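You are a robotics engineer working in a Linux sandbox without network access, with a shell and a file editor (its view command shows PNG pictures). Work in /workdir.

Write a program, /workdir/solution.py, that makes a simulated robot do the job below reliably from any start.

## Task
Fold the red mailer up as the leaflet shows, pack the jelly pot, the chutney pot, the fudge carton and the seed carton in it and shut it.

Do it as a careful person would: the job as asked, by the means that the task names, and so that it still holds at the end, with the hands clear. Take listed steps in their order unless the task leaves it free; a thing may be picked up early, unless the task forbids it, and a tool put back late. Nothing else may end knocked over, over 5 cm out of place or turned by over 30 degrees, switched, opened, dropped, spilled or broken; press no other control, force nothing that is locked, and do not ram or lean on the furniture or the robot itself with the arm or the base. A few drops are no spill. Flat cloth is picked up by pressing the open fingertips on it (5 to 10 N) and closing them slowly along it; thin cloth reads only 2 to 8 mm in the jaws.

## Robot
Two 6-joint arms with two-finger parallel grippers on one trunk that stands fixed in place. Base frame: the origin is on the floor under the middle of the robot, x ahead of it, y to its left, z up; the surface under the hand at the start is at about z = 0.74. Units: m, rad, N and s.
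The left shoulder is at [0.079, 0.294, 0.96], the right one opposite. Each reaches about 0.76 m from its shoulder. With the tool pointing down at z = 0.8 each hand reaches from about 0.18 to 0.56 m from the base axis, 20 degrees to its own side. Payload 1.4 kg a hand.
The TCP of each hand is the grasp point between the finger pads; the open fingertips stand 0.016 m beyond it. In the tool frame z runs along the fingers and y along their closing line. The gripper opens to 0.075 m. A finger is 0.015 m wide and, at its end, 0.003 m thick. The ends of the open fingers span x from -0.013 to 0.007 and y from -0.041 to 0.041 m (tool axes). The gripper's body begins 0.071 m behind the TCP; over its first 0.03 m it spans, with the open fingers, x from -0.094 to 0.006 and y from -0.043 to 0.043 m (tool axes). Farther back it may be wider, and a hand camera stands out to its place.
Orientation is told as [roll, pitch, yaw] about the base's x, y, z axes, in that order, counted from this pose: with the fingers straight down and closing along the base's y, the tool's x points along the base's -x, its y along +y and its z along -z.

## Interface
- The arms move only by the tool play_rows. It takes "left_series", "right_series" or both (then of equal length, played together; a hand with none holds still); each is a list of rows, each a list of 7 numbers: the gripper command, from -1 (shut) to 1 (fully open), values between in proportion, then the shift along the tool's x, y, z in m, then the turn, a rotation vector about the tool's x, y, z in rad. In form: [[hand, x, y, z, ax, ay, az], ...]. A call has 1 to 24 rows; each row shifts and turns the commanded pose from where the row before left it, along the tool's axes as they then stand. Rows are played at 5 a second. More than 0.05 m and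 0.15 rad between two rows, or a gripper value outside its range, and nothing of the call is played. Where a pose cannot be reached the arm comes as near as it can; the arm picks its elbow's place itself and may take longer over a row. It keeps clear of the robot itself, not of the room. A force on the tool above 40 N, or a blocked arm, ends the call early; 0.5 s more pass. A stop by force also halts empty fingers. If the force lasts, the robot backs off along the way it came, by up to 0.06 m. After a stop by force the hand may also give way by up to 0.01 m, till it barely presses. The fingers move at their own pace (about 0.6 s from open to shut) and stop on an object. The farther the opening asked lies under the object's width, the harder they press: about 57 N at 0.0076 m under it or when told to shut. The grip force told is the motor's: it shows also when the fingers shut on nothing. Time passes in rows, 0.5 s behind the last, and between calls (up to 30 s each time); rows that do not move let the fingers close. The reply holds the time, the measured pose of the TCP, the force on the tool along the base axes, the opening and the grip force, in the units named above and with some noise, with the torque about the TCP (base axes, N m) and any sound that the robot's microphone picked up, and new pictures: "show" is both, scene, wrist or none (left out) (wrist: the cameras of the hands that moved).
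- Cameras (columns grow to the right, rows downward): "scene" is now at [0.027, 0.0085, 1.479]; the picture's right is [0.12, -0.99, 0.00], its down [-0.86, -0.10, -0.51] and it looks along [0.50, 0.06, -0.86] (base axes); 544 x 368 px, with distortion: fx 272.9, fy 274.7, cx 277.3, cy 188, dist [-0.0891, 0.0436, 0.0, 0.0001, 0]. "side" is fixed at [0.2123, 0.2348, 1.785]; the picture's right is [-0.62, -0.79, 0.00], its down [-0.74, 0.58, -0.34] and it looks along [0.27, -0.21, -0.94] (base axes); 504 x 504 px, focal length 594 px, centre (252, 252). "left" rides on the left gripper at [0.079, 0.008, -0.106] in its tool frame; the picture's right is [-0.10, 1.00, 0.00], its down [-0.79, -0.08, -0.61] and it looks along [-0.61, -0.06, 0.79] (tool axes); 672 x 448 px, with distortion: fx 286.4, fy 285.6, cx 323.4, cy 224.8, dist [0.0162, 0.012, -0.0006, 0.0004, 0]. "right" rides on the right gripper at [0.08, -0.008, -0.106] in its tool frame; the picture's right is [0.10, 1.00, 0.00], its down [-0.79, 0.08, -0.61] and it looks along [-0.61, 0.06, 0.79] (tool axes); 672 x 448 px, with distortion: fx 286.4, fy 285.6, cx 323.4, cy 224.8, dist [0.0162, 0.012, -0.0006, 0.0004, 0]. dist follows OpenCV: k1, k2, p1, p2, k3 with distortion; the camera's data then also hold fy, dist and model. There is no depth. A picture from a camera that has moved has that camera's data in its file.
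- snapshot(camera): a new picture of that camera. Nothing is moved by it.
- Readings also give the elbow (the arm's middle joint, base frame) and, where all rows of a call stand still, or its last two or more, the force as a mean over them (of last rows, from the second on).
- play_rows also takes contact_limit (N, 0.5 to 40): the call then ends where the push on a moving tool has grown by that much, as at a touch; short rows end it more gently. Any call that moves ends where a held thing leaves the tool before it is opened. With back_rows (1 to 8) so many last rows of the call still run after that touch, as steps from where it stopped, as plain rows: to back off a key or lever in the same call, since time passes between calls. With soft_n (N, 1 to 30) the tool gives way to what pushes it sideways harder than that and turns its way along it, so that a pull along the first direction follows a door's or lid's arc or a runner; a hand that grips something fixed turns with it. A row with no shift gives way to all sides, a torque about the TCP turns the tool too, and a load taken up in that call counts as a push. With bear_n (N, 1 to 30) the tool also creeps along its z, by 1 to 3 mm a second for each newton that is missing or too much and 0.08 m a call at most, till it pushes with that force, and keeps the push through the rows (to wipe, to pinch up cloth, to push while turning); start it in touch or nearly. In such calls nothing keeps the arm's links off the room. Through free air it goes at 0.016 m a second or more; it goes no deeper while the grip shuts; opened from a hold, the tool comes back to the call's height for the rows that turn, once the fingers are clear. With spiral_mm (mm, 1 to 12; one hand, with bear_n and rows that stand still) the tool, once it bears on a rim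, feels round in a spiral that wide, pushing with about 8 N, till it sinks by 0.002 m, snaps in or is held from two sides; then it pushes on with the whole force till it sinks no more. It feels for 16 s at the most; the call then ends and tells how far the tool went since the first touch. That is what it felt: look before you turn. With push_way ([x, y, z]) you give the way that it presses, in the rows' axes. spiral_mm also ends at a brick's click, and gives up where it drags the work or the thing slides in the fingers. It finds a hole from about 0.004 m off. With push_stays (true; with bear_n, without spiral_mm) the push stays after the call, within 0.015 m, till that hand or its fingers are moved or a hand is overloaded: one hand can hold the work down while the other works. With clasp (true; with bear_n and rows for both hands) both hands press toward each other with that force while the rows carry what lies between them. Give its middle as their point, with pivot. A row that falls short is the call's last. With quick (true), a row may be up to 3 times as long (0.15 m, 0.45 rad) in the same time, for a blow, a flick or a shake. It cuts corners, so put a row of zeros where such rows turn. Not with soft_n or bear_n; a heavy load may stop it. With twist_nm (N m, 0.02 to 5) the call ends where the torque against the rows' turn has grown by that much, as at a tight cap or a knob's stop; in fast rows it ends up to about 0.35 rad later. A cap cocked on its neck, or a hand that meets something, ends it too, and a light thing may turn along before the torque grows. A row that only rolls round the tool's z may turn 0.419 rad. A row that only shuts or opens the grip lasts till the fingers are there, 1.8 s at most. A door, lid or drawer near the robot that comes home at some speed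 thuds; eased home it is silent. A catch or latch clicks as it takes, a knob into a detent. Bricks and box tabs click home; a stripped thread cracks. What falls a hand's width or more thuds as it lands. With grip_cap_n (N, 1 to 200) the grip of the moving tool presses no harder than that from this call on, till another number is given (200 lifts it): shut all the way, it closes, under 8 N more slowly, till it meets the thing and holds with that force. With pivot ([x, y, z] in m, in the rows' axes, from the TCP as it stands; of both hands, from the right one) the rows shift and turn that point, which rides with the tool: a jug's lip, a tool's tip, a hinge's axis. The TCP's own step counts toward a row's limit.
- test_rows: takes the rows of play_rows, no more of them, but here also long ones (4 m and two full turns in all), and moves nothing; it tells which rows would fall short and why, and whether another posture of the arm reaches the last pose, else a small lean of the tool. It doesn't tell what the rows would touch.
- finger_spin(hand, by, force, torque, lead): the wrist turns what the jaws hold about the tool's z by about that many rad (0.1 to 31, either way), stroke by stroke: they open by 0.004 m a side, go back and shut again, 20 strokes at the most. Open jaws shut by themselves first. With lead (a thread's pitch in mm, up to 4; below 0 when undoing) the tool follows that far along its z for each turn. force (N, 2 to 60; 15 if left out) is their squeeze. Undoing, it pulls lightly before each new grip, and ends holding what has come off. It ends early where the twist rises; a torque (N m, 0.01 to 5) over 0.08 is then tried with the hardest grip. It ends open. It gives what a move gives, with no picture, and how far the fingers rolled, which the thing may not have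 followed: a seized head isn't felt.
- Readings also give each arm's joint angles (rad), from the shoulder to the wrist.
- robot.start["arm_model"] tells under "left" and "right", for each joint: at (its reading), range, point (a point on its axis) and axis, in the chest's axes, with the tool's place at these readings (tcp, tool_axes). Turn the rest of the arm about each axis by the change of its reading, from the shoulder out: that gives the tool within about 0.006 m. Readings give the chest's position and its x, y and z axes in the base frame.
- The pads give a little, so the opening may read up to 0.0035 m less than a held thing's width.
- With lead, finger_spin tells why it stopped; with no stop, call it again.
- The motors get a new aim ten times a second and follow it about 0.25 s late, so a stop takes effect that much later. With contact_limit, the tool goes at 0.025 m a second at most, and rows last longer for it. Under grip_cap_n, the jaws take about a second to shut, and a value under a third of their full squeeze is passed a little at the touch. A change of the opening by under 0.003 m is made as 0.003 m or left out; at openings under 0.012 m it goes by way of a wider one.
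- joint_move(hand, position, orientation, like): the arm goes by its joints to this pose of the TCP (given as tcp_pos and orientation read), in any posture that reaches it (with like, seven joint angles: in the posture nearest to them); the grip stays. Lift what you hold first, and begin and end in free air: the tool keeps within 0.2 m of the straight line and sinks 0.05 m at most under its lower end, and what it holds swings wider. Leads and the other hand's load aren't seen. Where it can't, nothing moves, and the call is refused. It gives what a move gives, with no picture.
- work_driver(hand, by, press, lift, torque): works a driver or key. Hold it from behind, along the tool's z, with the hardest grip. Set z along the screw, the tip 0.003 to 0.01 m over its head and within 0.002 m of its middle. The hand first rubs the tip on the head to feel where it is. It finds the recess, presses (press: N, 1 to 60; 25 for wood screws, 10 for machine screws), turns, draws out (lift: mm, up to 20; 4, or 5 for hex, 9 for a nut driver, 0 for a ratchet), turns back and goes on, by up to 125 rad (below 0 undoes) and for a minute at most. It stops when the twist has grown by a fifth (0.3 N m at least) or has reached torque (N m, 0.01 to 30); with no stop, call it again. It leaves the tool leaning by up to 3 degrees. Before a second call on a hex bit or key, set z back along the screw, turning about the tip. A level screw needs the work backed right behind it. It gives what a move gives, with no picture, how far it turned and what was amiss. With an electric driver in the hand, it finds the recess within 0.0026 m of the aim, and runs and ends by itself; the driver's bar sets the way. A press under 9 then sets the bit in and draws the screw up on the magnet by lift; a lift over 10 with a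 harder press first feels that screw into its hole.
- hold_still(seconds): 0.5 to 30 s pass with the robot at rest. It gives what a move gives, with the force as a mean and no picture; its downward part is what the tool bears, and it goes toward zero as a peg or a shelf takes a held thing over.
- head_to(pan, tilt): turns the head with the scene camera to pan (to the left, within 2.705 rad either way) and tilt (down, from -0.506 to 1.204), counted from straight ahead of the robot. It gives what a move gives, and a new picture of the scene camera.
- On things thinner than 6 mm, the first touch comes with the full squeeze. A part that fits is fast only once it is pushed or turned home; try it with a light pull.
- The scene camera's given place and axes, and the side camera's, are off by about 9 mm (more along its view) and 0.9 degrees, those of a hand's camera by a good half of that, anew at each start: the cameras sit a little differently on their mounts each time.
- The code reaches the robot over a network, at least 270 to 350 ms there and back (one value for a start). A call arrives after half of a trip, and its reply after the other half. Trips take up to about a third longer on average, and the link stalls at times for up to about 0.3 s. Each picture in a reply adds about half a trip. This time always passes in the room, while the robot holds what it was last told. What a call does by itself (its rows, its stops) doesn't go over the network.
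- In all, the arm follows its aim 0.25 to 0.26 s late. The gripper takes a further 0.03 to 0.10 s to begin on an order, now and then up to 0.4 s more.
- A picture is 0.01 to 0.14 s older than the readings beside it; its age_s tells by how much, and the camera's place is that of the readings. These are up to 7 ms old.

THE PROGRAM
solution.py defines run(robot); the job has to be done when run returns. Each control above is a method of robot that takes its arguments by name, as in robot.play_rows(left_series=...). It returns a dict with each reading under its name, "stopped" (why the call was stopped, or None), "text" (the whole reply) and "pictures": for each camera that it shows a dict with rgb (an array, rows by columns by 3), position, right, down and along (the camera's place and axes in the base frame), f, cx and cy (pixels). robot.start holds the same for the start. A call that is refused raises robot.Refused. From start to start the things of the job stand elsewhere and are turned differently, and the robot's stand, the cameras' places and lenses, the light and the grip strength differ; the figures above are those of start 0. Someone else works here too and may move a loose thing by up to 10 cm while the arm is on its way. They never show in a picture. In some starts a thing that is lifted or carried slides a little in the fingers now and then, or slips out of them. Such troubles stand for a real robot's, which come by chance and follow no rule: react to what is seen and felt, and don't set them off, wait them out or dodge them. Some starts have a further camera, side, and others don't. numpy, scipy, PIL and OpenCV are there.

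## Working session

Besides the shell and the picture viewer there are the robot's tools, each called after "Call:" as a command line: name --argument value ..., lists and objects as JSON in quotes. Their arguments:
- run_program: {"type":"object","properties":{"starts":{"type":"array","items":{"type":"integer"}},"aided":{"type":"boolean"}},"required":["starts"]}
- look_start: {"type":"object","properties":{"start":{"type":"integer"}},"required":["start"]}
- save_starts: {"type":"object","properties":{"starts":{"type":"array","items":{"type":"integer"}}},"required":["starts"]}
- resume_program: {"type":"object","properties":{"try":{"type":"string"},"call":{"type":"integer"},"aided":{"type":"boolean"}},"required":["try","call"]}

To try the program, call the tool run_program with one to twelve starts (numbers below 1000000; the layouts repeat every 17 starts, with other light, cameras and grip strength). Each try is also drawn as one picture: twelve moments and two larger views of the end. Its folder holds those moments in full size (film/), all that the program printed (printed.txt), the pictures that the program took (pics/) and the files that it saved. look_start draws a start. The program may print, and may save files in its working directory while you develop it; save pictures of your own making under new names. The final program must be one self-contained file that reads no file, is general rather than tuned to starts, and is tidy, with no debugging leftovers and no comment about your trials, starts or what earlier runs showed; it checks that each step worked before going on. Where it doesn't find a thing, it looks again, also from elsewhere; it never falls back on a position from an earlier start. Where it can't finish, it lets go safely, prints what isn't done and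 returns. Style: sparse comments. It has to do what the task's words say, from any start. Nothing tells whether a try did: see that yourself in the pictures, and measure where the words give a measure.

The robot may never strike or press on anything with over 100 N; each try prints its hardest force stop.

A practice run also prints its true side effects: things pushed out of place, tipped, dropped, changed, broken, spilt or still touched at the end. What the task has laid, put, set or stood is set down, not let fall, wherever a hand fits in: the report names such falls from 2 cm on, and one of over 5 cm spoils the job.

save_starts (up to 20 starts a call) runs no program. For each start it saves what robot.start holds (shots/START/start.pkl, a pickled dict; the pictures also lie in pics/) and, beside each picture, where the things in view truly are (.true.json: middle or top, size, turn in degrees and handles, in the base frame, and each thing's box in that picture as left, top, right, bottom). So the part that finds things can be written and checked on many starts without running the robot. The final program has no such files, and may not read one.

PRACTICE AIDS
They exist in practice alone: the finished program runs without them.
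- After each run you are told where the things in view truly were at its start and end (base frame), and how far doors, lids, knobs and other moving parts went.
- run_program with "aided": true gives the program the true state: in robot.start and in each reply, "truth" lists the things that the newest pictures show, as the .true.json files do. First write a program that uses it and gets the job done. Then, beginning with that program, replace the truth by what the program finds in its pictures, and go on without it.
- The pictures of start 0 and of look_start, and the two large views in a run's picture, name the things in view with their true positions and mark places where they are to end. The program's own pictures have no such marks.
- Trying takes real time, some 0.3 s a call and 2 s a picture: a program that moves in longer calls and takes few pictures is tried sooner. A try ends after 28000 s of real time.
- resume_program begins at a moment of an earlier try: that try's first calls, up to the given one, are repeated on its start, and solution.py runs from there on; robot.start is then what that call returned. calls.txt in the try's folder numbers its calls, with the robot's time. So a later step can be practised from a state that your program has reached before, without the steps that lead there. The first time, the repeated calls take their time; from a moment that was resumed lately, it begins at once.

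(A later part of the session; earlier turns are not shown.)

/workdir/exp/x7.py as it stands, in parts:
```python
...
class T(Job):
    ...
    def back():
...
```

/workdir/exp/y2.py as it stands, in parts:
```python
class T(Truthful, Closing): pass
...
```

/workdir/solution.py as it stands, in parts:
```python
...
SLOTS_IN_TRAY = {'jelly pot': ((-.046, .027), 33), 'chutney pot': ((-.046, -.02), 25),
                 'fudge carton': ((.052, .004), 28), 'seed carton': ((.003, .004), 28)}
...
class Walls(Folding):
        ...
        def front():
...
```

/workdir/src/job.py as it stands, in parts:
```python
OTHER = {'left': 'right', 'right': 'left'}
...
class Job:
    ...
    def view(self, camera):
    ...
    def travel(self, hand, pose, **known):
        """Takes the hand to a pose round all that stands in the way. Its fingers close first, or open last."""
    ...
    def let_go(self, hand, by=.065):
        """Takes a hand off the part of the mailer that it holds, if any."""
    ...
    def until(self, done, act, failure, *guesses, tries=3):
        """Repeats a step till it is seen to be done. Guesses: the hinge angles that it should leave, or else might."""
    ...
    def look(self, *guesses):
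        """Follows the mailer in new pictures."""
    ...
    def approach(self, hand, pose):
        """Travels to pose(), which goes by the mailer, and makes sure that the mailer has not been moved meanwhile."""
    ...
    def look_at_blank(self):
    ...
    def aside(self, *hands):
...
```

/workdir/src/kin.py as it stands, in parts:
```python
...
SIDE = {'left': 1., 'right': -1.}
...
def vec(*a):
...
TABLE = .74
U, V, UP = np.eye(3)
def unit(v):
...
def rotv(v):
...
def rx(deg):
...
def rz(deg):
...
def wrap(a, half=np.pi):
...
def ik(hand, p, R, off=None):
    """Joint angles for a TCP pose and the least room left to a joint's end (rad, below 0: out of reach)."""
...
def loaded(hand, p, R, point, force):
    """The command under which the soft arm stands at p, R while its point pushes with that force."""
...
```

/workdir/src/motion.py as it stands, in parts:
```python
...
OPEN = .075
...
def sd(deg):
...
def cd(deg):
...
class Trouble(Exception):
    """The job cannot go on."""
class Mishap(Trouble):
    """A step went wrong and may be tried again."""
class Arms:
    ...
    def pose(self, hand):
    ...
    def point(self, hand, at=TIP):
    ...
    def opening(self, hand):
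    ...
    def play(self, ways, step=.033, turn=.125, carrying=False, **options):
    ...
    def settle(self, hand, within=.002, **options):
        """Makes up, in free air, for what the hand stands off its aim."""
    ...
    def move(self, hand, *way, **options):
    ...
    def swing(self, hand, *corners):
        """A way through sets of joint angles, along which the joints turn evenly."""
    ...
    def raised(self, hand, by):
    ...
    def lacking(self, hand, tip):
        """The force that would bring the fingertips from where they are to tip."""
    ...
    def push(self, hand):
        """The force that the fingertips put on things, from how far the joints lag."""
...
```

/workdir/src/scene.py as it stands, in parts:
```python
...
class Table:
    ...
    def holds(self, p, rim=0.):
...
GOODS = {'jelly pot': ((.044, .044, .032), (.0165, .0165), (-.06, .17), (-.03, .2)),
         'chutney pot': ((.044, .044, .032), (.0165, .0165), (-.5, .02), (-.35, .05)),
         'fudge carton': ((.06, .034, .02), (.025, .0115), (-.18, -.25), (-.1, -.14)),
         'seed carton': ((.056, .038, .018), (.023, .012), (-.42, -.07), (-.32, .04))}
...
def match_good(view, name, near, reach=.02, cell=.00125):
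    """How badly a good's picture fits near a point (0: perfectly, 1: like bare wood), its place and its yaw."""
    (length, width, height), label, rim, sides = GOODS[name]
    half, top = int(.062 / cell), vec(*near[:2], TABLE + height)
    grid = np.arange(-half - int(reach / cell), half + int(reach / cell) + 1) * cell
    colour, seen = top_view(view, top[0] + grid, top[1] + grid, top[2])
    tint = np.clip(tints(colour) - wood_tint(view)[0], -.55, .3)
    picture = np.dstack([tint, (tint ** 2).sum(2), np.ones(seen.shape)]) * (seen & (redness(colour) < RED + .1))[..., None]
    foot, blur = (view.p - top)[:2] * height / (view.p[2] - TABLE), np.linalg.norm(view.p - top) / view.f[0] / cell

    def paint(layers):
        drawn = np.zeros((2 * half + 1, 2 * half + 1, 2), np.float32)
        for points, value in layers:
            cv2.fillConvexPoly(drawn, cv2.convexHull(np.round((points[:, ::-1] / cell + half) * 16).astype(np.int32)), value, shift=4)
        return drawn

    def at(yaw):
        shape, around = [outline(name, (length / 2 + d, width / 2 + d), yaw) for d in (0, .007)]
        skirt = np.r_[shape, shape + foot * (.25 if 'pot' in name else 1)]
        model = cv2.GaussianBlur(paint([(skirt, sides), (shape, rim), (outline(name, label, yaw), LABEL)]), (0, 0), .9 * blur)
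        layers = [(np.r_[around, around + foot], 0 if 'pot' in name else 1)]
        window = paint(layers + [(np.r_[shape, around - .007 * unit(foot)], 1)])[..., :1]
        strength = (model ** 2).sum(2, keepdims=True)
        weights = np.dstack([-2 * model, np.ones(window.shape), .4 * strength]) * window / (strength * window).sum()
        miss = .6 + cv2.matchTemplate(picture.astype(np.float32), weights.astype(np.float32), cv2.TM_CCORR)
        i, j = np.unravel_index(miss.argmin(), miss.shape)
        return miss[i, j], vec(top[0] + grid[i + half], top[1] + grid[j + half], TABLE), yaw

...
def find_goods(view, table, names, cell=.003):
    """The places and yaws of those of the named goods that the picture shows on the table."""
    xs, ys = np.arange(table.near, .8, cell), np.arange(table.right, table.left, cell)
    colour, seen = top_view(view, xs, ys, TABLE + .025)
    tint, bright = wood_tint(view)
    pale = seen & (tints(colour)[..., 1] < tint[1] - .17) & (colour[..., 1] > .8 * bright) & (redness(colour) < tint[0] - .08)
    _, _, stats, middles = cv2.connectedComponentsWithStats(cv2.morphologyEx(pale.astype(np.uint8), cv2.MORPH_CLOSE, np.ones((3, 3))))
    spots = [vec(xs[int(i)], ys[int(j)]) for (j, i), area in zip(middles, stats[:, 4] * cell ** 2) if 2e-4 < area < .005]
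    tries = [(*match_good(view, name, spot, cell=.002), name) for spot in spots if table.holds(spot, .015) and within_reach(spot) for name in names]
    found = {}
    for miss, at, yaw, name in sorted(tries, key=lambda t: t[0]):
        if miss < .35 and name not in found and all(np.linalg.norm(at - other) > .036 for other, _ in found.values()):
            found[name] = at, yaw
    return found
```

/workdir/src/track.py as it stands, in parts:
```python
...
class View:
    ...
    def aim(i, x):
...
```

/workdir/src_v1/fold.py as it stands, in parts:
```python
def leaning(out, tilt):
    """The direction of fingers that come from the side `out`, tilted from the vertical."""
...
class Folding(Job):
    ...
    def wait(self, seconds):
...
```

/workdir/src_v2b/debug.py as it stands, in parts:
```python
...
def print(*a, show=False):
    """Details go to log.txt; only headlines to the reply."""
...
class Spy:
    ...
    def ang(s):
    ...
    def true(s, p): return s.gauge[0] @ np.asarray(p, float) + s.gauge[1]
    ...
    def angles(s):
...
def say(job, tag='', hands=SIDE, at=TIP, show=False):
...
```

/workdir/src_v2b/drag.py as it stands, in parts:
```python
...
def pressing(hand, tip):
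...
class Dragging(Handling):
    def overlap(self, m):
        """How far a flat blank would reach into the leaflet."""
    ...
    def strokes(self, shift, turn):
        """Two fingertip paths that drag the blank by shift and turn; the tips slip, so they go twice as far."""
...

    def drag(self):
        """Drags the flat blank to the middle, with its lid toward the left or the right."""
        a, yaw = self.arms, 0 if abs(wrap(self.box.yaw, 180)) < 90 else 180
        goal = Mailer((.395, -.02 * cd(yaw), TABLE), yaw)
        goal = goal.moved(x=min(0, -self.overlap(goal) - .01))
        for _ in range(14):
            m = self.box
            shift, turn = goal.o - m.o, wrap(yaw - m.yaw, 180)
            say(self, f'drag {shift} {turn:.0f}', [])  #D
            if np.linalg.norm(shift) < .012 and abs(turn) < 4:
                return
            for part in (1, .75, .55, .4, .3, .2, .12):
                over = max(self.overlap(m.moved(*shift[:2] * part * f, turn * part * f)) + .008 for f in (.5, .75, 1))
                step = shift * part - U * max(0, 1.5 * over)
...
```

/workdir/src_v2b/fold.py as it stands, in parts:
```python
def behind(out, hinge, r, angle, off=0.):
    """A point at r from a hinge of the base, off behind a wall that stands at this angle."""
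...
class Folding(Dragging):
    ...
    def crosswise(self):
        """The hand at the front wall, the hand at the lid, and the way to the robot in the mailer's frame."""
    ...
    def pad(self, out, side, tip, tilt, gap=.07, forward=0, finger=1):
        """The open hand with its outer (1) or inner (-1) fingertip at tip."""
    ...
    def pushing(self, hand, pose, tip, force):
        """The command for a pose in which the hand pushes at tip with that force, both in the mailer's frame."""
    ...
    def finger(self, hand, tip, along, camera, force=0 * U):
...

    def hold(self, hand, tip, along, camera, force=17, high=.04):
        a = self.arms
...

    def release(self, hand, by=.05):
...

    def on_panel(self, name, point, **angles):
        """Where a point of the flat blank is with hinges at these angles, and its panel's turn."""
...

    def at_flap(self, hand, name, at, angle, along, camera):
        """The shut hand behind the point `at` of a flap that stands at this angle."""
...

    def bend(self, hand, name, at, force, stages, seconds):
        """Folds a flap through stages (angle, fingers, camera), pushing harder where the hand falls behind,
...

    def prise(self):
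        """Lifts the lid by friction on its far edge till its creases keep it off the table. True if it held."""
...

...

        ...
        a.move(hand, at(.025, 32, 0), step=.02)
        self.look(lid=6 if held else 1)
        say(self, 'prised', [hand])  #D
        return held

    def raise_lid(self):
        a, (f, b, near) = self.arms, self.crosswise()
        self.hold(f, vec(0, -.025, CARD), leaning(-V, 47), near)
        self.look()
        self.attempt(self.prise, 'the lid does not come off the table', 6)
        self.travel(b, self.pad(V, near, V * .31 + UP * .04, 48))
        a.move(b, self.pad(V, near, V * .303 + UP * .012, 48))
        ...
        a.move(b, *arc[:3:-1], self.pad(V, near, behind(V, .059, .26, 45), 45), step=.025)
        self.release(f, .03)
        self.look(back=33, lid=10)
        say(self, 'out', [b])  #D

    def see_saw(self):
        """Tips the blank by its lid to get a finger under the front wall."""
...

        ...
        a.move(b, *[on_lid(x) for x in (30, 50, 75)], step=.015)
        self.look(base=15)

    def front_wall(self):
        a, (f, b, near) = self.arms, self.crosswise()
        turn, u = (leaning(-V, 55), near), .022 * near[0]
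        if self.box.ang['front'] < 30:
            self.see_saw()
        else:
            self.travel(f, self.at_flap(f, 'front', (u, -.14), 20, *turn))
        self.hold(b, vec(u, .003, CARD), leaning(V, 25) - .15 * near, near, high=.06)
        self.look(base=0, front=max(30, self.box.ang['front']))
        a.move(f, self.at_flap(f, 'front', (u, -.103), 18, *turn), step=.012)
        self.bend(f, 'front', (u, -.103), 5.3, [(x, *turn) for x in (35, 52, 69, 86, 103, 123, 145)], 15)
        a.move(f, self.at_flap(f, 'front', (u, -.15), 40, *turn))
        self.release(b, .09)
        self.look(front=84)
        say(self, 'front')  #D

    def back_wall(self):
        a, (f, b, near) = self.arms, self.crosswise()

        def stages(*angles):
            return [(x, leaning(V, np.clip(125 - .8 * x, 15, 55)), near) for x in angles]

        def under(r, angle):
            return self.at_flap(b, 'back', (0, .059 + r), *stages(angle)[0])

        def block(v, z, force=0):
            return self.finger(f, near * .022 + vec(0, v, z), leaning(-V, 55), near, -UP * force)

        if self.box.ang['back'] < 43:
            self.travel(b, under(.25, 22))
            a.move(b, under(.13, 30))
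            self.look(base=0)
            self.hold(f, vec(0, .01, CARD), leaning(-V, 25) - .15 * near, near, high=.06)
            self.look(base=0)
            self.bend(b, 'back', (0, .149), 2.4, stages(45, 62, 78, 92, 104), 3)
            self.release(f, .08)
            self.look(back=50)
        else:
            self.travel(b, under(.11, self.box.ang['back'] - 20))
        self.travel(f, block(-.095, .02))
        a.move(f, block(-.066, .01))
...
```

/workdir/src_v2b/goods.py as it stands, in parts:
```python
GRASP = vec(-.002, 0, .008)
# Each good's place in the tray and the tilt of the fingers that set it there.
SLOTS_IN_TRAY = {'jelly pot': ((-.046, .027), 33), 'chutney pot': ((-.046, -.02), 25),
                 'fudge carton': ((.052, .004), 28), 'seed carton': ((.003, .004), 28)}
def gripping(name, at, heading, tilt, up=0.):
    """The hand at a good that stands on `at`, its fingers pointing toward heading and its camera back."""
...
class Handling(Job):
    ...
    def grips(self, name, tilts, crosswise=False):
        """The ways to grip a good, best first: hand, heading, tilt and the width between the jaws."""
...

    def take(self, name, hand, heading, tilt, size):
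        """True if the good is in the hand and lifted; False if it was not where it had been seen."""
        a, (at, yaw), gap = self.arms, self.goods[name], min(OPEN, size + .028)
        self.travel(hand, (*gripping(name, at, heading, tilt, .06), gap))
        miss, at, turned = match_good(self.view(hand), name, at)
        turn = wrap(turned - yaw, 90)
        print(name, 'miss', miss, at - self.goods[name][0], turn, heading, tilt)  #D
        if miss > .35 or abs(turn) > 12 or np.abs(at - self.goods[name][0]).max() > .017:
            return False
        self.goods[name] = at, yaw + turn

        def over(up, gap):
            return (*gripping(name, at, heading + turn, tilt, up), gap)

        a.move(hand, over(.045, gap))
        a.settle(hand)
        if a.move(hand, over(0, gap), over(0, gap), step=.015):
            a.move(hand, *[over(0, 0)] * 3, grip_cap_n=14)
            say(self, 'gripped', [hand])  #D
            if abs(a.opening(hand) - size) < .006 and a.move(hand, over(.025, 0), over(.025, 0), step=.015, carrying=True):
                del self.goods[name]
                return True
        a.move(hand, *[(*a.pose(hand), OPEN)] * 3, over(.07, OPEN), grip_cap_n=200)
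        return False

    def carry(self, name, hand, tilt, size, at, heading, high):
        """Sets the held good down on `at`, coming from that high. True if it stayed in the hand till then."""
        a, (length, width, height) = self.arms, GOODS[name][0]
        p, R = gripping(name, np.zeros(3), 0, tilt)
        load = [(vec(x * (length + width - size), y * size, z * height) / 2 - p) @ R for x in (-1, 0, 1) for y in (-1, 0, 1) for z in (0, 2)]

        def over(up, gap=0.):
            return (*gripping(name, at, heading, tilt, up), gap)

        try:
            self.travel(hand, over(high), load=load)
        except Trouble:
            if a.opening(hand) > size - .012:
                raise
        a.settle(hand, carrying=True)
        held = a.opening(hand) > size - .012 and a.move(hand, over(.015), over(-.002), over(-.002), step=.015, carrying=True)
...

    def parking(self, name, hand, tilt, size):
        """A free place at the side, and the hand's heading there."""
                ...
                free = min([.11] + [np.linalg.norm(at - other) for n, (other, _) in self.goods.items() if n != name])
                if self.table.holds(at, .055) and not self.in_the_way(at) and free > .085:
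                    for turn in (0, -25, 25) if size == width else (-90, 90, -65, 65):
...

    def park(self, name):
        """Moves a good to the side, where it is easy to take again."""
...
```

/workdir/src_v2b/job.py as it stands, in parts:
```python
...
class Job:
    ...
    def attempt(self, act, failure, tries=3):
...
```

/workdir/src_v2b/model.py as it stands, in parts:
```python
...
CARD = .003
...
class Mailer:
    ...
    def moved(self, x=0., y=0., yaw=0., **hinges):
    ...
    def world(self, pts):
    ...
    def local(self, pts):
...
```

```bash
cd /workdir && python3 - <<'E'
s=open('src/scene.py').read()
s=s.replace("half, top = int(.062 / cell), vec(*near[:2], TABLE + height)","half, top = int(.062 / cell), near + UP * height")
s=s.replace("(view.p[2] - TABLE), np.linalg.norm","(view.p[2] - near[2]), np.linalg.norm")
s=s.replace("vec(top[0] + grid[i + half], top[1] + grid[j + half], TABLE), yaw","near + (grid[i + half], grid[j + half], 0), yaw")
s=s.replace("spots = [vec(xs[int(i)], ys[int(j)]) for","spots = [vec(xs[int(i)], ys[int(j)], TABLE) for")
open('src/scene.py','w').write(s)

s=open('src/goods.py').read()
s=s.replace("'jelly pot': ((-.046, .027), 33)","'jelly pot': ((-.046, .029), 33)")
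old=s[s.index("    def take(self"):s.index("    def parking(self")]
new='''    def take(self, name, hand, heading, tilt, size):
        """Grips a good and lifts it."""
        a, (seen, yaw), gap = self.arms, self.goods[name], min(OPEN, size + .028)
        self.travel(hand, (*gripping(name, seen, heading, tilt, .06), gap))
        miss, at, turned = match_good(self.view(hand), name, seen)
        turn = wrap(turned - yaw, 90)
        print(name, 'miss', miss, at - seen, turn, heading, tilt)  #D
        if miss > .35 or abs(turn) > 12 or np.abs(at - seen).max() > .017:
            raise Mishap(f'the {name} is no longer where it was')

        def over(up, gap):
            return (*gripping(name, at, heading + turn, tilt, up), gap)

        a.move(hand, over(.045, gap))
        a.settle(hand)
        a.move(hand, over(0, gap), over(0, gap), step=.015)
        a.move(hand, *[over(0, 0)] * 3, grip_cap_n=14)
        say(self, 'gripped', [hand])  #D
        if abs(a.opening(hand) - size) > .006:
            raise Mishap(f'the {name} is not in the fingers')
        a.move(hand, *[over(.025, 0)] * 2, step=.015, carrying=True)
        del self.goods[name]

    def carry(self, name, hand, tilt, size, at, heading, high):
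        """Sets the held good down on `at`, coming from that high, or else puts it back."""
        a, (length, width, height) = self.arms, GOODS[name][0]
        p, R = gripping(name, np.zeros(3), 0, tilt)
        load = [(vec(x * (length + width - size), y * size, z * height) / 2 - p) @ R for x in (-1, 0, 1) for y in (-1, 0, 1) for z in (0, 2)]
        trail = a.trail[hand]

        def over(up):
            return gripping(name, at, heading, tilt, up)

        try:
            self.travel(hand, over(high), load=load)
            a.settle(hand, carrying=True)
            held = at + UP * high + a.point(hand, GRASP) - a.aim[hand][0] - a.aim[hand][1] @ GRASP
            miss, seen, _ = match_good(self.view(hand), name, held, .012)
            print(name, 'in hand', miss, self.box.R.T @ (seen - held))  #D
            if miss < .3:
                at = at - (seen - held)
            a.move(hand, over(high), over(.015), over(-.002), over(-.002), step=.015, carrying=True)
            say(self, 'down', [hand])  #D
            if a.opening(hand) < size - .012:
                raise Mishap(f'the {name} has slipped out')
            if a.pose(hand)[0][2] > over(.012)[0][2]:
                raise Mishap(f'the {name} does not go down')
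        except Mishap:
            if a.opening(hand) > size - .012 and a.trail[hand] is not trail:
                a.move(hand, *a.trail[hand][:1], step=.02)
                self.travel(hand, trail[-1], load=load)
                a.trail[hand] = trail
            raise
        a.move(hand, *[(*a.pose(hand), size + .009)] * 3, grip_cap_n=200)
        a.move(hand, a.raised(hand, max(high + .015, .05)), step=.025)

    def in_the_way(self, at, margin=0.):
        return (at[0] < .66 and abs(at[1]) < .42 + margin) or np.linalg.norm(at - self.box.o) < .33 + margin

'''
s=s.replace(old,new)
s=s.replace("not self.in_the_way(at) and free","not self.in_the_way(at, .025) and free")
old=s[s.index("    def park(self"):]
new='''    def park(self, *names):
        """Moves one of these goods to the side, where it is easy to take again."""
        for name in names:
            for hand, heading, tilt, size in self.grips(name, (10, 20, 30, 40, 47, 0, -30), crosswise=True):
                place = self.parking(name, hand, tilt, size)
                if place:
                    self.take(name, hand, heading, tilt, size)
                    self.carry(name, hand, tilt, size, *place, .025)
                    self.aside(hand)
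                    return
        raise Trouble(f'the {names[0]} cannot be gripped where it is')

    def make_room(self):
        def crowding():
            return sorted((name for name, (at, _) in self.goods.items() if self.in_the_way(at)), key=lambda n: -abs(self.goods[n][0][1]))

        def clear():
            self.look_at_blank()
            self.find_goods()
            return not crowding()

        self.until(clear, lambda: self.park(*crowding()), 'the goods cannot be moved out of the way', tries=10)
'''
s=s.replace(old,new)
open('src/goods.py','w').write(s)

s=open('src/drag.py').read()
old=s[s.index("    def drag(self"):]
new='''    def drag_toward(self, goal):
        a, m = self.arms, self.box
        shift, turn = goal.o - m.o, wrap(goal.yaw - m.yaw, 180)
        say(self, f'drag {shift} {turn:.0f}', [])  #D
        for part in (1, .75, .55, .4, .3, .2, .12):
            over = max(self.overlap(m.moved(*shift[:2] * part * f, turn * part * f)) + .008 for f in (.5, .75, 1))
            step = shift * part - U * max(0, 1.5 * over)
            paths = self.strokes(step, turn * part)
            if paths:
                break
        else:
            raise Trouble('no way to drag the blank')
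        a.play({h: a.swing(h, ik(h, *pressing(h, p[0] + UP * .05))[0]) + [(*pressing(h, p[0] + UP * .03), 0)] * 2 for h, p in paths.items()})
        ways = {h: [pressing(h, q - UP * .009) for q in (*p[:-1], p[-1] + .012 * unit(p[-1] - p[-2]))] + [pressing(h, p[-1] + UP * .07)]
                for h, p in paths.items()}
        try:
            a.play(ways, step=.015)
            self.box = m.moved(*step[:2], turn * part)
        except Mishap:
            a.play({h: [a.raised(h, .07)] for h in SIDE}, step=.015)

    def drag(self):
        """Drags the flat blank to the middle, with its lid toward the left or the right."""
        yaw = 0 if abs(wrap(self.box.yaw, 180)) < 90 else 180
        goal = Mailer((.395, -.02 * cd(yaw), TABLE), yaw)
        goal = goal.moved(x=min(0, -self.overlap(goal) - .01))

        def there():
            self.look_at_blank()
            return np.linalg.norm(goal.o - self.box.o) < .012 and abs(wrap(yaw - self.box.yaw, 180)) < 4

        self.until(there, lambda: self.drag_toward(goal), 'the blank does not come into place', tries=16)
'''
s=s.replace(old,new)
open('src/drag.py','w').write(s)

s=open('src/fold.py').read()
old=s[s.index("    def hold(self"):s.index("    def on_panel(self")]
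new='''    def press(self, hand, tip, along, camera, force=17, high=.04):
        """Holds the mailer down with a shut hand."""
        a = self.arms
        self.approach(hand, lambda: self.finger(hand, tip + UP * high, along, camera))
        a.move(hand, self.pose(tip + UP * (high - .025), along, camera))
        a.settle(hand)
        self.holds[hand] = 'base'
        a.move(hand, self.pose(tip, along, camera), self.finger(hand, tip, along, camera, -UP * force), step=.01)
        say(self, 'press', [hand])  #D

'''
s=s.replace(old,new)
old=s[s.index("    def bend(self"):s.index("    def prise(self")]
new='''    def push_flap(self, hand, name, at, force, stages, harder=0.):
        """Folds a flap through stages (angle, fingers, camera) with about that force, and that much harder at the end.
        It pushes more where the hand falls behind."""
        a, m, extra = self.arms, self.box, np.zeros(3)
        for k, (angle, *turn) in enumerate(stages + stages[-1:] * (2 if harder else 1)):
            tip, R = self.on_panel(name, (*at, -.0035), **{name: angle})
            bent = np.clip((angle - m.ang[name]) / (12 + max(0, m.ang[name]) / 2), 0, 1)
            a.move(hand, self.finger(hand, tip, *turn, R[:, 2] * (force * bent + harder * (k >= len(stages))) + extra), step=.012)
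            say(self, f'{name} {angle:.0f} {np.round(tip * 1e3)}', [hand])  #D
            extra += .8 * a.lacking(hand, m.world(tip)) @ m.R * (bent > 0)
            extra *= min(1, (force + 1.5) / (np.linalg.norm(extra) + 1e-9))

    def bend(self, hand, name, at, force, stages, seconds, harder=0.):
        """Overfolds a flap, lets the crease take a set, and backs off as the flap springs back."""
        self.push_flap(hand, name, at, force, stages, harder)
        self.wait(seconds)
        say(self, 'held', [hand])  #D
        self.arms.move(hand, *[self.at_flap(hand, name, at, *stage) for stage in stages[::-1] if stage[0] > stages[-1][0] / 2 - 22], step=.02)

'''
s=s.replace(old,new)
s=s.replace("        self.look(lid=6 if held else 1)\n","        self.look(dict(lid=6 if held else 1))\n")
s=s.replace('''        self.hold(f, vec(0, -.025, CARD), leaning(-V, 47), near)
        self.look()
        self.attempt(self.prise, 'the lid does not come off the table', 6)
''','''        self.press(f, vec(0, -.025, CARD), leaning(-V, 47), near)
        self.look()
        if not any(self.prise() for _ in range(4)):
            raise Mishap('the lid does not come off the table')
''')
s=s.replace('''        self.release(f, .03)
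        self.look(back=33, lid=10)
        say(self, 'out', [b])  #D
''','''        self.let_go(f, .03)
''')
s=s.replace("        self.look(base=15)\n","        self.look(dict(base=0, front=28), dict(base=34))\n")
old=s[s.index("    def front_wall(self"):]
new='''    def front_wall(self):
        a, (f, b, near) = self.arms, self.crosswise()
        turn, u = (leaning(-V, 55), near), .022 * near[0]
        if self.box.ang['front'] < 30:
            self.see_saw()
        else:
            self.travel(f, self.at_flap(f, 'front', (u, -.14), 20, *turn))
        self.press(b, vec(u, .005, CARD), leaning(V, 25) - .15 * near, near, high=.06)
        self.look(dict(base=0, front=max(30, self.box.ang['front'])))
        if self.box.ang['front'] < 12:
            raise Mishap('the finger is not under the front wall')
        a.move(f, self.at_flap(f, 'front', (u, -.104), 18, *turn), step=.012)
        self.bend(f, 'front', (u, -.104), 5.3, [(x, *turn) for x in (35, 52, 69, 86, 103, 121, 138, 152)], 15, harder=4)
        a.move(f, self.at_flap(f, 'front', (u, -.15), 40, *turn))
        self.let_go(b, .09)

    def behind_lid(self, *angles):
        return [(x, leaning(V, np.clip(125 - .8 * x, 15, 55)), self.crosswise()[2]) for x in angles]

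    def under_lid(self, r, angle):
        return self.at_flap(self.crosswise()[1], 'back', (0, .059 + r), *self.behind_lid(angle)[0])

    def raise_back_wall(self):
        a, (f, b, near) = self.arms, self.crosswise()
        self.press(f, vec(0, .01, CARD), leaning(-V, 25) - .15 * near, near, 14, .06)
        self.look(dict(base=0))
        self.travel(b, self.under_lid(.25, 22))
        a.move(b, *[self.under_lid(*x) for x in ((.2, 28), (.2, 43), (.2, 58), (.195, 72), (.14, 72), (.1, 70))], step=.02)
        say(self, 'under', [b])  #D
        self.bend(b, 'back', (0, .149), 2.4, self.behind_lid(45, 62, 78, 92, 104)[2:], 3)
        a.move(b, self.under_lid(.1, 55), self.under_lid(.11, 35), step=.02)
        self.let_go(f, .08)

    def back_wall(self):
        """Overfolds the back wall, with the other hand as a stop at the front."""
        a, (f, b, near) = self.arms, self.crosswise()

        def block(v, z, force=0):
            return self.finger(f, near * .022 + vec(0, v, z), leaning(-V, 55), near, -UP * force)

        self.travel(b, self.under_lid(.11, 35))
        self.approach(f, lambda: block(-.095, .02))
        a.move(f, block(-.066, .01))
        a.settle(f)
        a.move(f, block(-.066, .002), block(-.066, .002, 6), step=.008)
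        say(self, 'block')  #D
        self.bend(b, 'back', (0, .117), 3.8, self.behind_lid(55, 72, 89, 106, 126, 148), 15)
        a.play({b: [self.under_lid(.11, 50)], f: [block(-.07, .012), block(-.12, .04)]})

    def end_walls(self):
        self.fold('back', 26, self.raise_lid, dict(back=33, lid=10))
        self.fold('front', 80, self.front_wall, dict(base=0, front=87, fearL=-14, fearR=-14))
        self.fold('back', 43, self.raise_back_wall, dict(back=50))
        self.fold('back', 77, self.back_wall, dict(back=83, lid=8))
'''
s=s.replace(old,new)
s=s.replace('''    def prise(self):''','''    def fold(self, name, least, act, expected):
        self.until(lambda: self.box.ang[name] > least, act, f'the fold "{name}" does not stay', expected)

    def prise(self):''')
open('src/fold.py','w').write(s)
E
cat > src/walls.py <<'E'


def side_of(hand):
    """With the lid away from the robot: the sign of u on this hand's side, and that side's letter."""
    return (-1, 'L') if hand == 'left' else (1, 'R')


def slant(s, lean, forward):
    """Fingers that come from the mailer's side s and from its front, by these angles."""
    return -s * U * np.tan(np.radians(lean)) + V * np.tan(np.radians(forward)) - UP


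# A stroke at an ear: its angle, and the slant of the fingers there.
BACK_EAR_OUT = ((-25, 48, 0), (5, 48, 0), (30, 48, 10), (60, 48, 25), (80, 48, 40), (95, 48, 45))
BACK_EAR_IN = ((20, 45, 35), (45, 40, 32), (70, 35, 28), (90, 30, 28), (112, 25, 28), (133, 20, 28), (152, 20, 28))
FRONT_EAR = ((-45, 30, 15), (-20, 30, 15), (0, 30, 15), (22, 30, 12), (45, 30, 8), (68, 28, 5), (90, 25, 3), (112, 22, 0), (133, 20, 0), (152, 20, 0))


class Walls(Folding):
    """Turns the ears in and rolls the side walls over them, with the lid away from the robot."""

    def pinch(self, hand, part, tip, along, camera, force=6, gap=.045):
        """Takes hold of an upright part from above and presses the mailer down by it."""
        if self.holds.get(OTHER[hand]) in ('front', 'ear'):
            self.aside(OTHER[hand])
        self.approach(hand, lambda: (*self.pose(tip + UP * .05, along, camera), gap))
        a, at = self.arms, self.pose(tip, along, camera)
        a.move(hand, self.pose(tip + UP * .045, along, camera))
        a.settle(hand)
        a.move(hand, at, step=.02)
        self.holds[hand] = part
        a.move(hand, *[(*at, g) for g in (.012, .012, 0, 0, 0)], self.finger(hand, tip, along, camera, -UP * force))
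        say(self, 'pinch', [hand])  #D
        if not .001 < a.opening(hand) < .013:
            raise Mishap(f'the {hand} hand has no hold')

    def hold_front(self, hand):
        s, _ = side_of(hand)
        if self.holds.get(hand) != 'front':
            u, z, lean, gap = (.048, .04, 45, .03) if self.packed else (.055, .027, 33, .045)
            self.pinch(hand, 'front', vec(s * u, -.0605, z), slant(s, lean, 0), s * U, 6.5, gap)
            self.look(dict(front=89))

    def hold_ear(self, hand):
        """Takes a back ear and stands the back wall upright by it; a leaning wall's ear would block the side wall."""
        s, letter = side_of(hand)

        def grip(back):
            tip, _ = self.on_panel('bear' + letter, (s * .136, .087, CARD / 2), back=back, **{'bear' + letter: 90})
            return tip, rx(back - 90) @ slant(s, 0, 49), -V

        if self.holds.get(hand) != 'ear':
            self.pinch(hand, 'ear', *grip(self.box.ang['back']), force=0)
            self.arms.move(hand, self.finger(hand, *grip(92), -UP * 5), step=.01, turn=.06)
            say(self, 'ear held', [hand])  #D
            self.look(dict(back=89))

    def hold_side(self, hand):
        if self.holds.get(hand) != 'side':
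            self.pinch(hand, 'side', vec(side_of(hand)[0] * .0995, -.01, .032), slant(0, 0, 28), -V, force=8)
            self.look()

    def turn(self):
        """Takes the mailer by its front wall and turns its lid away from the robot."""
        a, hand = self.arms, 'left' if cd(self.box.yaw) > 0 else 'right'
        s, _ = side_of(hand)
        tip, turn, way = vec(0, -.061, .027), (slant(s, 18, 0), s * U), []
        self.aside()
        self.pinch(hand, 'front', tip, *turn, force=0)
        m = self.box
        for f in np.linspace(0, 1, 9):
            self.box = m.moved(*(vec(.41, 0) - m.o[:2]) * f ** 3, f * wrap(-90 - m.yaw, 180))
            way.append(self.pose(tip + UP * .002, *turn))
        try:
            a.move(hand, *way, self.pose(tip, *turn), turn=.08)
        finally:
            closing = a.pose(hand)[1] @ way[0][1].T
            yaw = m.yaw + np.degrees(np.arctan2(closing[1, 0], closing[0, 0]))
            self.box = Mailer((*(a.point(hand) - rz(yaw) @ tip)[:2], TABLE), yaw, m.ang)
        say(self, 'turned', [hand])  #D
        self.aside()

    def face_robot(self):
        self.until(lambda: np.linalg.norm(self.box.o[:2] - (.41, 0)) < .025 and abs(wrap(self.box.yaw + 90, 180)) < 10,
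                   self.turn, 'the mailer does not turn', dict(front=86, back=77))

    def ear(self, hand, name, camera, stroke, seconds):
        a, (s, _), t = self.arms, side_of(hand), 1 if name[0] == 'b' else -1
        self.hold_front(OTHER[hand])
        first = max([0] + [k for k, (angle, *_) in enumerate(stroke) if angle < self.box.ang[name] - 22])
        stages = [(angle, slant(s, lean, forward), camera) for angle, lean, forward in stroke[first:]]

        def beside(stage, r, z):
            return self.at_flap(hand, name, (s * (.1 + r), t * (.059 + z)), *stage)

        self.travel(hand, beside(stages[0], .08, .05))
        a.move(hand, beside(stages[0], .075, .025), beside(stages[0], .035, .025))
        a.settle(hand)
        self.bend(hand, name, (s * .135, t * .084), 1.7, stages[1:], seconds)
        last = next(stage for stage in stages if stage[0] > stages[-1][0] / 2 - 22)
        a.move(hand, beside(last, .06, .035), beside(last, .085, .065), step=.02)

    def ears(self, hand):
        s, letter = side_of(hand)
        for name, least, camera, stroke, seconds in (('bear' + letter, 36, -V, BACK_EAR_OUT, 2), ('bear' + letter, 76, s * U, BACK_EAR_IN, 5),
                                                     ('fear' + letter, 76, s * U, FRONT_EAR, 5)):
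            self.fold(name, least, lambda: self.ear(hand, name, camera, stroke, seconds), {name: .57 * stroke[-1][0]})

    def tipped(self, pose, out, angle):
        """A holding hand's pose with the mailer's side `out` raised by that angle."""
        m = self.box
        turn, pivot = rotv(m.R @ np.cross(out, UP) * np.radians(angle)), m.world(-out * .16)
        return pivot + turn @ (pose[0] - pivot) + UP * .004, turn @ pose[1]

    def inner_finger(self, hand, tip, tilt, gap, force=0 * U, forward=28):
        return self.pushing(hand, self.pad(side_of(hand)[0] * U, -V, tip, tilt, gap, forward, -1), tip, force)

    def raise_side(self, hand):
        """Stands a side flap up. The holding hand tips the mailer a little, so that a finger gets under the flap."""
        a, holder, (s, letter) = self.arms, OTHER[hand], side_of(hand)
        out = s * U

        def low(u, z=.011):
            return self.inner_finger(hand, out * u + UP * z, 48, 0, forward=10)

        self.travel(hand, low(.25, .04))
        a.move(hand, low(.245))
        a.settle(hand)
        down, level = a.aim[holder], a.pose(holder)
        a.move(holder, level, *[self.tipped(level, out, 5.5)] * 2, step=.01)
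        say(self, 'tipped')  #D
        try:
            a.move(hand, low(.205), step=.012)
        finally:
            a.move(holder, level, down, step=.01)
        say(self, 'down')  #D
        self.look({'outer' + letter: 7})
        a.move(hand, *[self.inner_finger(hand, behind(out, .103, .1, x, .005), 48 - x / 20, x / 90 * .04,
                                         1.3 * (UP * cd(x) - out * sd(x)), 10 + x / 5) for x in range(15, 91, 15)], step=.012)
        self.look({'outer' + letter: 84, 'top' + letter: 8, 'inner' + letter: 7})
        say(self, 'upright', [hand])  #D

    def raise_side_again(self, hand):
        """Stands up a side wall that has sprung open."""
        s, letter = side_of(hand)

        def at(angle, r=.05, force=0.):
            tip = behind(s * U, .103, r, angle, .003)
            return self.pushing(hand, self.pad(s * U, -V, tip, min(55, 69 - .45 * angle), OPEN, 10 + angle / 5), tip, force * (UP * cd(angle) - s * U * sd(angle)))

        start = min(self.box.ang['outer' + letter], 50) - 10
        self.travel(hand, at(start, .1))
        self.arms.move(hand, *[at(start + f * (90 - start), force=3.5 * f) for f in np.linspace(0, 1, 5)], step=.012)
        self.look({'outer' + letter: 90})
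        say(self, 'upright', [hand])  #D

    def roll_side(self, hand):
        """Rolls the inner wall over with one finger and squeezes it against the outer wall."""
        a, (s, letter) = self.arms, side_of(hand)
        out, bent = s * U, self.box.ang['top' + letter] + self.box.ang['inner' + letter]

        def rolled(bend, tilt, gap, push):
            tip = (out * (.103 - .0068 * sd(bend / 2) - .038 * sd(bend) + .003 * cd(bend))
                   + UP * (.0597 + .0068 * cd(bend / 2) + .038 * cd(bend) + .003 * sd(bend)))
            return self.inner_finger(hand, tip, tilt, gap, -push * UP * sd(bend) - out * max(push * cd(bend), 3.5 * (bent > 50)))

        def astride(z, tilt, gap, force=0 * U):
            tip = out * .1045 + UP * z
            return self.pushing(hand, self.pad(out, -V, tip, tilt, gap, 28), tip, force)

        a.move(hand, *[rolled(*x) for x in ((22, 42, .055, 3), (45, 40, .06, 3), (68, 35, .06, 3), (90, 30, .058, 3),
                                            (112, 18, .049, 4), (135, 6, .04, 6)) if x[0] > min(bent - 25, 80)], step=.008)
        say(self, 'rolled', [hand])  #D
        for down in (3, 6, 9):
            a.move(hand, astride(.024, 0, .032, -UP * down), *[astride(.016, 0, .028, -UP * down)] * 2, step=.006)
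            say(self, 'deep', [hand])  #D
            if self.box.local(a.point(hand))[2] < .018:
                break
        else:
            raise Mishap('the inner wall does not go down')
        self.holds[hand] = 'side'
        for tilt, gap in ((0, .028), (4, .022), (9, .016), (9, .011), (4, 0), (0, 0)):
            a.move(hand, *[astride(.013, tilt, gap)] * 2)
            say(self, f'{tilt} {gap}', [hand])  #D
        p, R = a.pose(hand)
        with suppress(Mishap):
            a.move(hand, *[(*loaded(hand, p, R, p, self.box.R @ unit(slant(0, 0, 18)) * 22), 0)] * 3, step=.008, grip_cap_n=10)
        self.wait(2)
        say(self, 'dragged', [hand])  #D
        self.let_go(hand, .075)

    def seat(self, hand):
        """Presses the tabs home."""
        s, _ = side_of(hand)
        self.press(hand, vec(s * .0975, -.012, .0625), slant(s, 8, 0), s * U, force=21)
        self.wait(1)
        say(self, 'seated', [hand])  #D
        self.let_go(hand, .04)

    def side_wall(self, hand, hold):
        a, (_, letter) = self.arms, side_of(hand)
        clicks, names = a.clicks, [panel + letter for panel in ('outer', 'top', 'inner')]
        shut, sprung = dict(zip(names, (90, 82, 98))), dict(zip(names, (58, 38, 66)))

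        def stands():
            outer, top, inner = [self.box.ang[name] for name in names]
            return outer > 75 and top + inner > 155

        def roll():
            hold(OTHER[hand])
            if not stands():
                (self.raise_side if self.box.ang[names[0]] < 25 else self.raise_side_again)(hand)
                if self.box.ang[names[0]] < 68:
                    raise Mishap('the side flap has not come up')
                self.roll_side(hand)
                self.look(shut, sprung)
                say(self, 'let go', [hand])  #D
            if stands():
                self.seat(hand)

        self.until(lambda: stands() and a.clicks > clicks, roll, 'a side wall does not lock', shut, sprung, tries=4)

    def side_walls(self):
        self.side_wall('left', self.hold_ear)
        self.side_wall('right', self.hold_side)
E
```

```text
(no output)
```

```bash
cd /workdir && python3 - <<'E'
s=open('src/fold.py').read()
s=s.replace("self.behind_lid(45, 62, 78, 92, 104)[2:]","self.behind_lid(78, 92, 104)")
open('src/fold.py','w').write(s)
s=open('src/walls.py').read()
s=s.replace("vec(s * .0975, -.012, .0625), slant(s, 8, 0), s * U, force=21)","vec(s * .0955, -.012, .0625), -UP, s * U, force=21)")
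s=s.replace("clicks, names = a.clicks, [panel","clicks, presses, names = a.clicks, [], [panel")
s=s.replace('''                self.seat(hand)

        self.until(lambda: stands() and a.clicks > clicks, roll, 'a side wall does not lock', shut, sprung, tries=4)
''','''                presses.append(self.seat(hand))

        self.until(lambda: stands() and (a.clicks > clicks or sum(presses) > 1), roll, 'a side wall does not lock', shut, sprung, tries=5)
''')
s=s.replace('''        """Presses the tabs home."""''','''        """Presses the tabs home. True if the wall's top bore the push."""''')
s=s.replace('''        say(self, 'seated', [hand])  #D
        self.let_go(hand, .04)
''','''        say(self, 'seated', [hand])  #D
        height = self.box.local(self.arms.point(hand))[2]
        self.let_go(hand, .1 - height)
        return height > .05
''')
open('src/walls.py','w').write(s)
E
cat > src/pack.py <<'E'


class Packing(Walls):
    def lean_lid(self, hand='right'):
        """Leans the lid back, out of the hands' way."""
        a, (s, _) = self.arms, side_of(hand)

        def at(angle, r=.09):
            return self.finger(hand, vec(s * .04, .0575 + r * sd(angle), .06 + r * cd(angle)), slant(s, 20, 62), -V)

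        self.aside(OTHER[hand])
        self.approach(hand, lambda: at(-40, .11))
        a.move(hand, *[at(x) for x in (-20, 0, 20, 42)], step=.02)
        self.wait(2)
        say(self, 'leant', [hand])  #D
        a.move(hand, at(20), at(-10), at(-40, .11), step=.025)
        self.aside(hand)

    def in_tray(self, at):
        return (np.abs(self.box.local(at)[:2]) < (.08, .045)).all()

    def pack(self, name):
        slot, tilt = SLOTS_IN_TRAY[name]
        self.find_goods(name)
        if self.in_tray(self.goods[name][0]):
            self.packed.append(name)
            return
        ways = self.grips(name, (tilt, tilt + 5, tilt - 5))
        if not ways:
            self.park(name)
            return
        hand, heading, tilt, size = ways[0]
        self.take(name, hand, heading, tilt, size)
        self.look()
        place = self.box.world((*slot, CARD))
        self.carry(name, hand, tilt, size, place, self.box.yaw + 90, .075)
        miss, at, yaw = match_good(self.view(hand), name, place)
        print(name, 'packed', miss, self.box.local(at), wrap(yaw - self.box.yaw - 90, 90), self.box.local(self.robot.true(self.robot.T[name]['centre'])) if name in self.robot.T else '')  #D
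        if miss < .4 and self.in_tray(at):
            self.packed.append(name)
        self.aside(hand)

    def pack_all(self):
        self.until(lambda: self.box.ang['lid'] + self.box.ang['back'] < 82, self.lean_lid, 'the lid does not lean back', dict(lid=-15))
        for name in SLOTS_IN_TRAY:
            self.until(lambda: name in self.packed, lambda: self.pack(name), f'the {name} is not packed', tries=6)
E
cat > src/lid.py <<'E'


def coming(s, azimuth, tilt):
    """Fingers and camera of a hand that comes from the mailer's side s (azimuth 0) or from its front (90)."""
    out = s * U * cd(azimuth) - V * sd(azimuth)
    return leaning(out, tilt), out


# A stroke at a wing: its angle, and the azimuth that the fingers come from.
WING = ((-30, -14), (0, -14), (25, -9), (50, 4), (75, 20), (100, 37), (125, 52), (152, 66))


class Closing(Packing):
    def tuck_grip(self, hand, lid=0, tuck=0, out=0., down=0):
        s, _ = side_of(hand)
        along = vec(-s * sd(38), -cd(38), 0)
        tip, R = self.on_panel('tuck', vec(s * .028, .256, CARD / 2) - along * out, lid=lid, tuck=tuck)
        return self.pushing(hand, self.pose(tip, R @ along, s * U), tip, vec(0, sd(lid) * .8, -1) * down)

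    def hold_tuck(self, hand):
        """Takes the lid by its tuck flap and holds it upright."""
        a = self.arms

        def grip(out=0.):
            return self.tuck_grip(hand, self.box.ang['lid'], self.box.ang['tuck'], out)

        if self.holds.get(hand) == 'tuck':
            return
        if self.holds.get(OTHER[hand]) == 'tuck':
            self.aside(OTHER[hand])
            self.look(dict(lid=-10))
        self.approach(hand, lambda: (*grip(.06), .05))
        a.move(hand, grip(.055))
        a.settle(hand)
        a.move(hand, grip(), step=.02)
        self.holds[hand] = 'tuck'
        a.move(hand, *[(*grip(), gap) for gap in (.012, .012, 0, 0, 0)], self.tuck_grip(hand, down=5), step=.02)
        self.look(dict(lid=0, tuck=0))
        say(self, 'tuck held', [hand])  #D
        self.check_hold(hand)

    def wing(self, hand):
        a, (s, letter) = self.arms, side_of(hand)
        name = 'wing' + letter
        self.hold_tuck(OTHER[hand])
        stages = [(angle, *coming(s, azimuth, 50)) for angle, azimuth in from_behind(WING, self.box.ang[name])]

        def beside(stage, r):
            return self.at_flap(hand, name, (s * (.092 + r), .183), *stage)

        self.travel(hand, beside(stages[0], .08))
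        a.move(hand, beside(stages[0], .037))
        a.settle(hand)
        self.bend(hand, name, (s * .129, .183), 3.2, stages[1:], 5)
        a.move(hand, beside((55, *coming(s, 8, 50)), .05), beside((50, *coming(s, 5, 50)), .1), step=.02)

    def turn_tuck(self, hand='right'):
        """Turns the held tuck flap over; the lid leans back to add to what the wrist can turn."""
        a = self.arms
        self.hold_tuck(hand)
        self.hold_front(OTHER[hand])
        for lid, tuck in ((0, 30), (-8, 65), (-22, 97), (-35, 112), (-45, 124)):
            a.move(hand, self.tuck_grip(hand, lid, tuck, down=2))
            say(self, f'turn {lid} {tuck}', [hand])  #D
        self.wait(6)
        a.move(hand, *[self.tuck_grip(hand, lid, tuck, down=1) for lid, tuck in ((-30, 105), (-10, 84), (3, 74))])
        say(self, 'back', [hand])  #D
        self.let_go(hand)

    def fork(self, hand, lid, tuck, inward=0., closing=0., wider=0., up=0., r=.035):
        """The open hand with its front fingertip on the tuck flap and its rear one on the lid."""
        s, pitch = side_of(hand)[0], .55 * max(lid, 0)
        tip = self.on_panel('tuck', (s * .02, .232 + r, -.001), tuck=tuck, lid=lid)[0] + UP * up
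        gap = (r * sd(tuck) + .003) / cd(lid - pitch) + wider
        pose = self.pose(tip + rx(pitch) @ V * gap / 2, rx(pitch) @ slant(s, 35, 0), s * U)
        return self.pushing(hand, (*pose, gap), tip, rx(lid) @ (-inward * UP - closing * V))

    def on_lid(self, hand, z, force=0., u=.05):
        s, _ = side_of(hand)
        return self.finger(hand, vec(s * u, -.02, z), *coming(s, 15, 45), -UP * force)

    def shut(self, hand='right'):
        a, other = self.arms, OTHER[hand]

        def over(up):
            return self.fork(hand, self.box.ang['lid'], self.box.ang['tuck'], up=up, r=.04, wider=.016)

        self.travel(other, self.on_lid(other, .13, u=.17))
        self.approach(hand, lambda: over(.04))
        a.move(hand, over(.012))
        a.settle(hand)
        a.move(hand, over(0), step=.01)
        for x in ((0, 85, 2.5, 0, .016), (0, 100, 4.5, 0, .016), (0, 112, 6.5, 0, .016), (0, 112, 6.5), (15, 112, 5, 1), (32, 112, 4, 1.5),
                  (48, 112, 3, 2), (60, 112, 2.5, 2), (70, 110, 2, 2.2), (78, 103, 2, 2.5)):
            a.move(hand, *[self.fork(hand, *x)] * 2, step=.01)
            say(self, f'fork {x}', [hand])  #D
        a.move(other, self.on_lid(other, .115), self.on_lid(other, .08, 3), step=.015)
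        say(self, 'over')  #D
        p, R = a.pose(hand)
        a.move(hand, (p - R[:, 2] * .01, R), (p - R[:, 2] * .08, R), step=.012)
        say(self, 'out')  #D
        for z, f in ((.07, 4), (.061, 5), (.061, 10)):
            a.move(other, *[self.on_lid(other, z, f)] * 2, step=.01)
            say(self, f'press {f}', [other])  #D
        self.wait(4)
        a.move(other, self.on_lid(other, .065), self.on_lid(other, .13), step=.015)

    def fold_lid_flaps(self):
        for hand in ('right', 'left'):
            name = 'wing' + side_of(hand)[1]
            self.fold(name, 84, lambda: self.wing(hand), {name: 92})
        self.fold('tuck', 60, self.turn_tuck, dict(lid=0, tuck=68))

    def shut_lid(self):
        self.until(lambda: self.box.ang['lid'] > 84, self.shut, 'the lid does not stay shut', dict(lid=90, tuck=90), dict(lid=53, tuck=60), tries=1)
E
python3 - <<'E'
s=open('/workdir/src/walls.py').read()
s=s.replace('''# A stroke at an ear''','''def from_behind(stroke, angle):
    """A stroke from the last of its stages on that is well short of a flap at this angle."""
    return stroke[max(0, sum(stage[0] < angle - 22 for stage in stroke) - 1):]


# A stroke at an ear''')
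s=s.replace('''        first = max([0] + [k for k, (angle, *_) in enumerate(stroke) if angle < self.box.ang[name] - 22])
''','').replace("in stroke[first:]]","in from_behind(stroke, self.box.ang[name])]")
s=s.replace('''        if not .001 < a.opening(hand) < .013:
            raise''','''        self.check_hold(hand)

    def check_hold(self, hand):
        if not .0008 < self.arms.opening(hand) < .013:
            raise''')
open('/workdir/src/walls.py','w').write(s)
E
cat > tmp/gaps.py <<'E'
exec(open('/workdir/dev.py').read())
for run in sys.argv[1:]:
    g=[(e['r'][h+'_finger_gap'],e['r'][h+'_finger_force']) for e in load(run) for h in SIDE if e['r'][h+'_finger_gap']<.004]
    v,c=np.unique(np.round([a for a,b in g],4),return_counts=True); print(run,dict(zip(v.tolist(),c.tolist())),max(b for a,b in g))
E
python3 tmp/gaps.py 062_start{2,3,9,12,14}
```

```text
062_start2 {0.0: 388, 0.0021: 38, 0.0022: 139} 52.7
062_start3 {0.0: 391, 0.0022: 140} 58.8
062_start9 {0.0: 502, 0.002: 288, 0.0024: 29, 0.0027: 5} 53.7
062_start12 {0.0: 404, 0.0021: 144, 0.0022: 30, 0.0025: 3} 54.7
062_start14 {0.0: 410, 0.0022: 184, 0.0023: 4} 55.9
```

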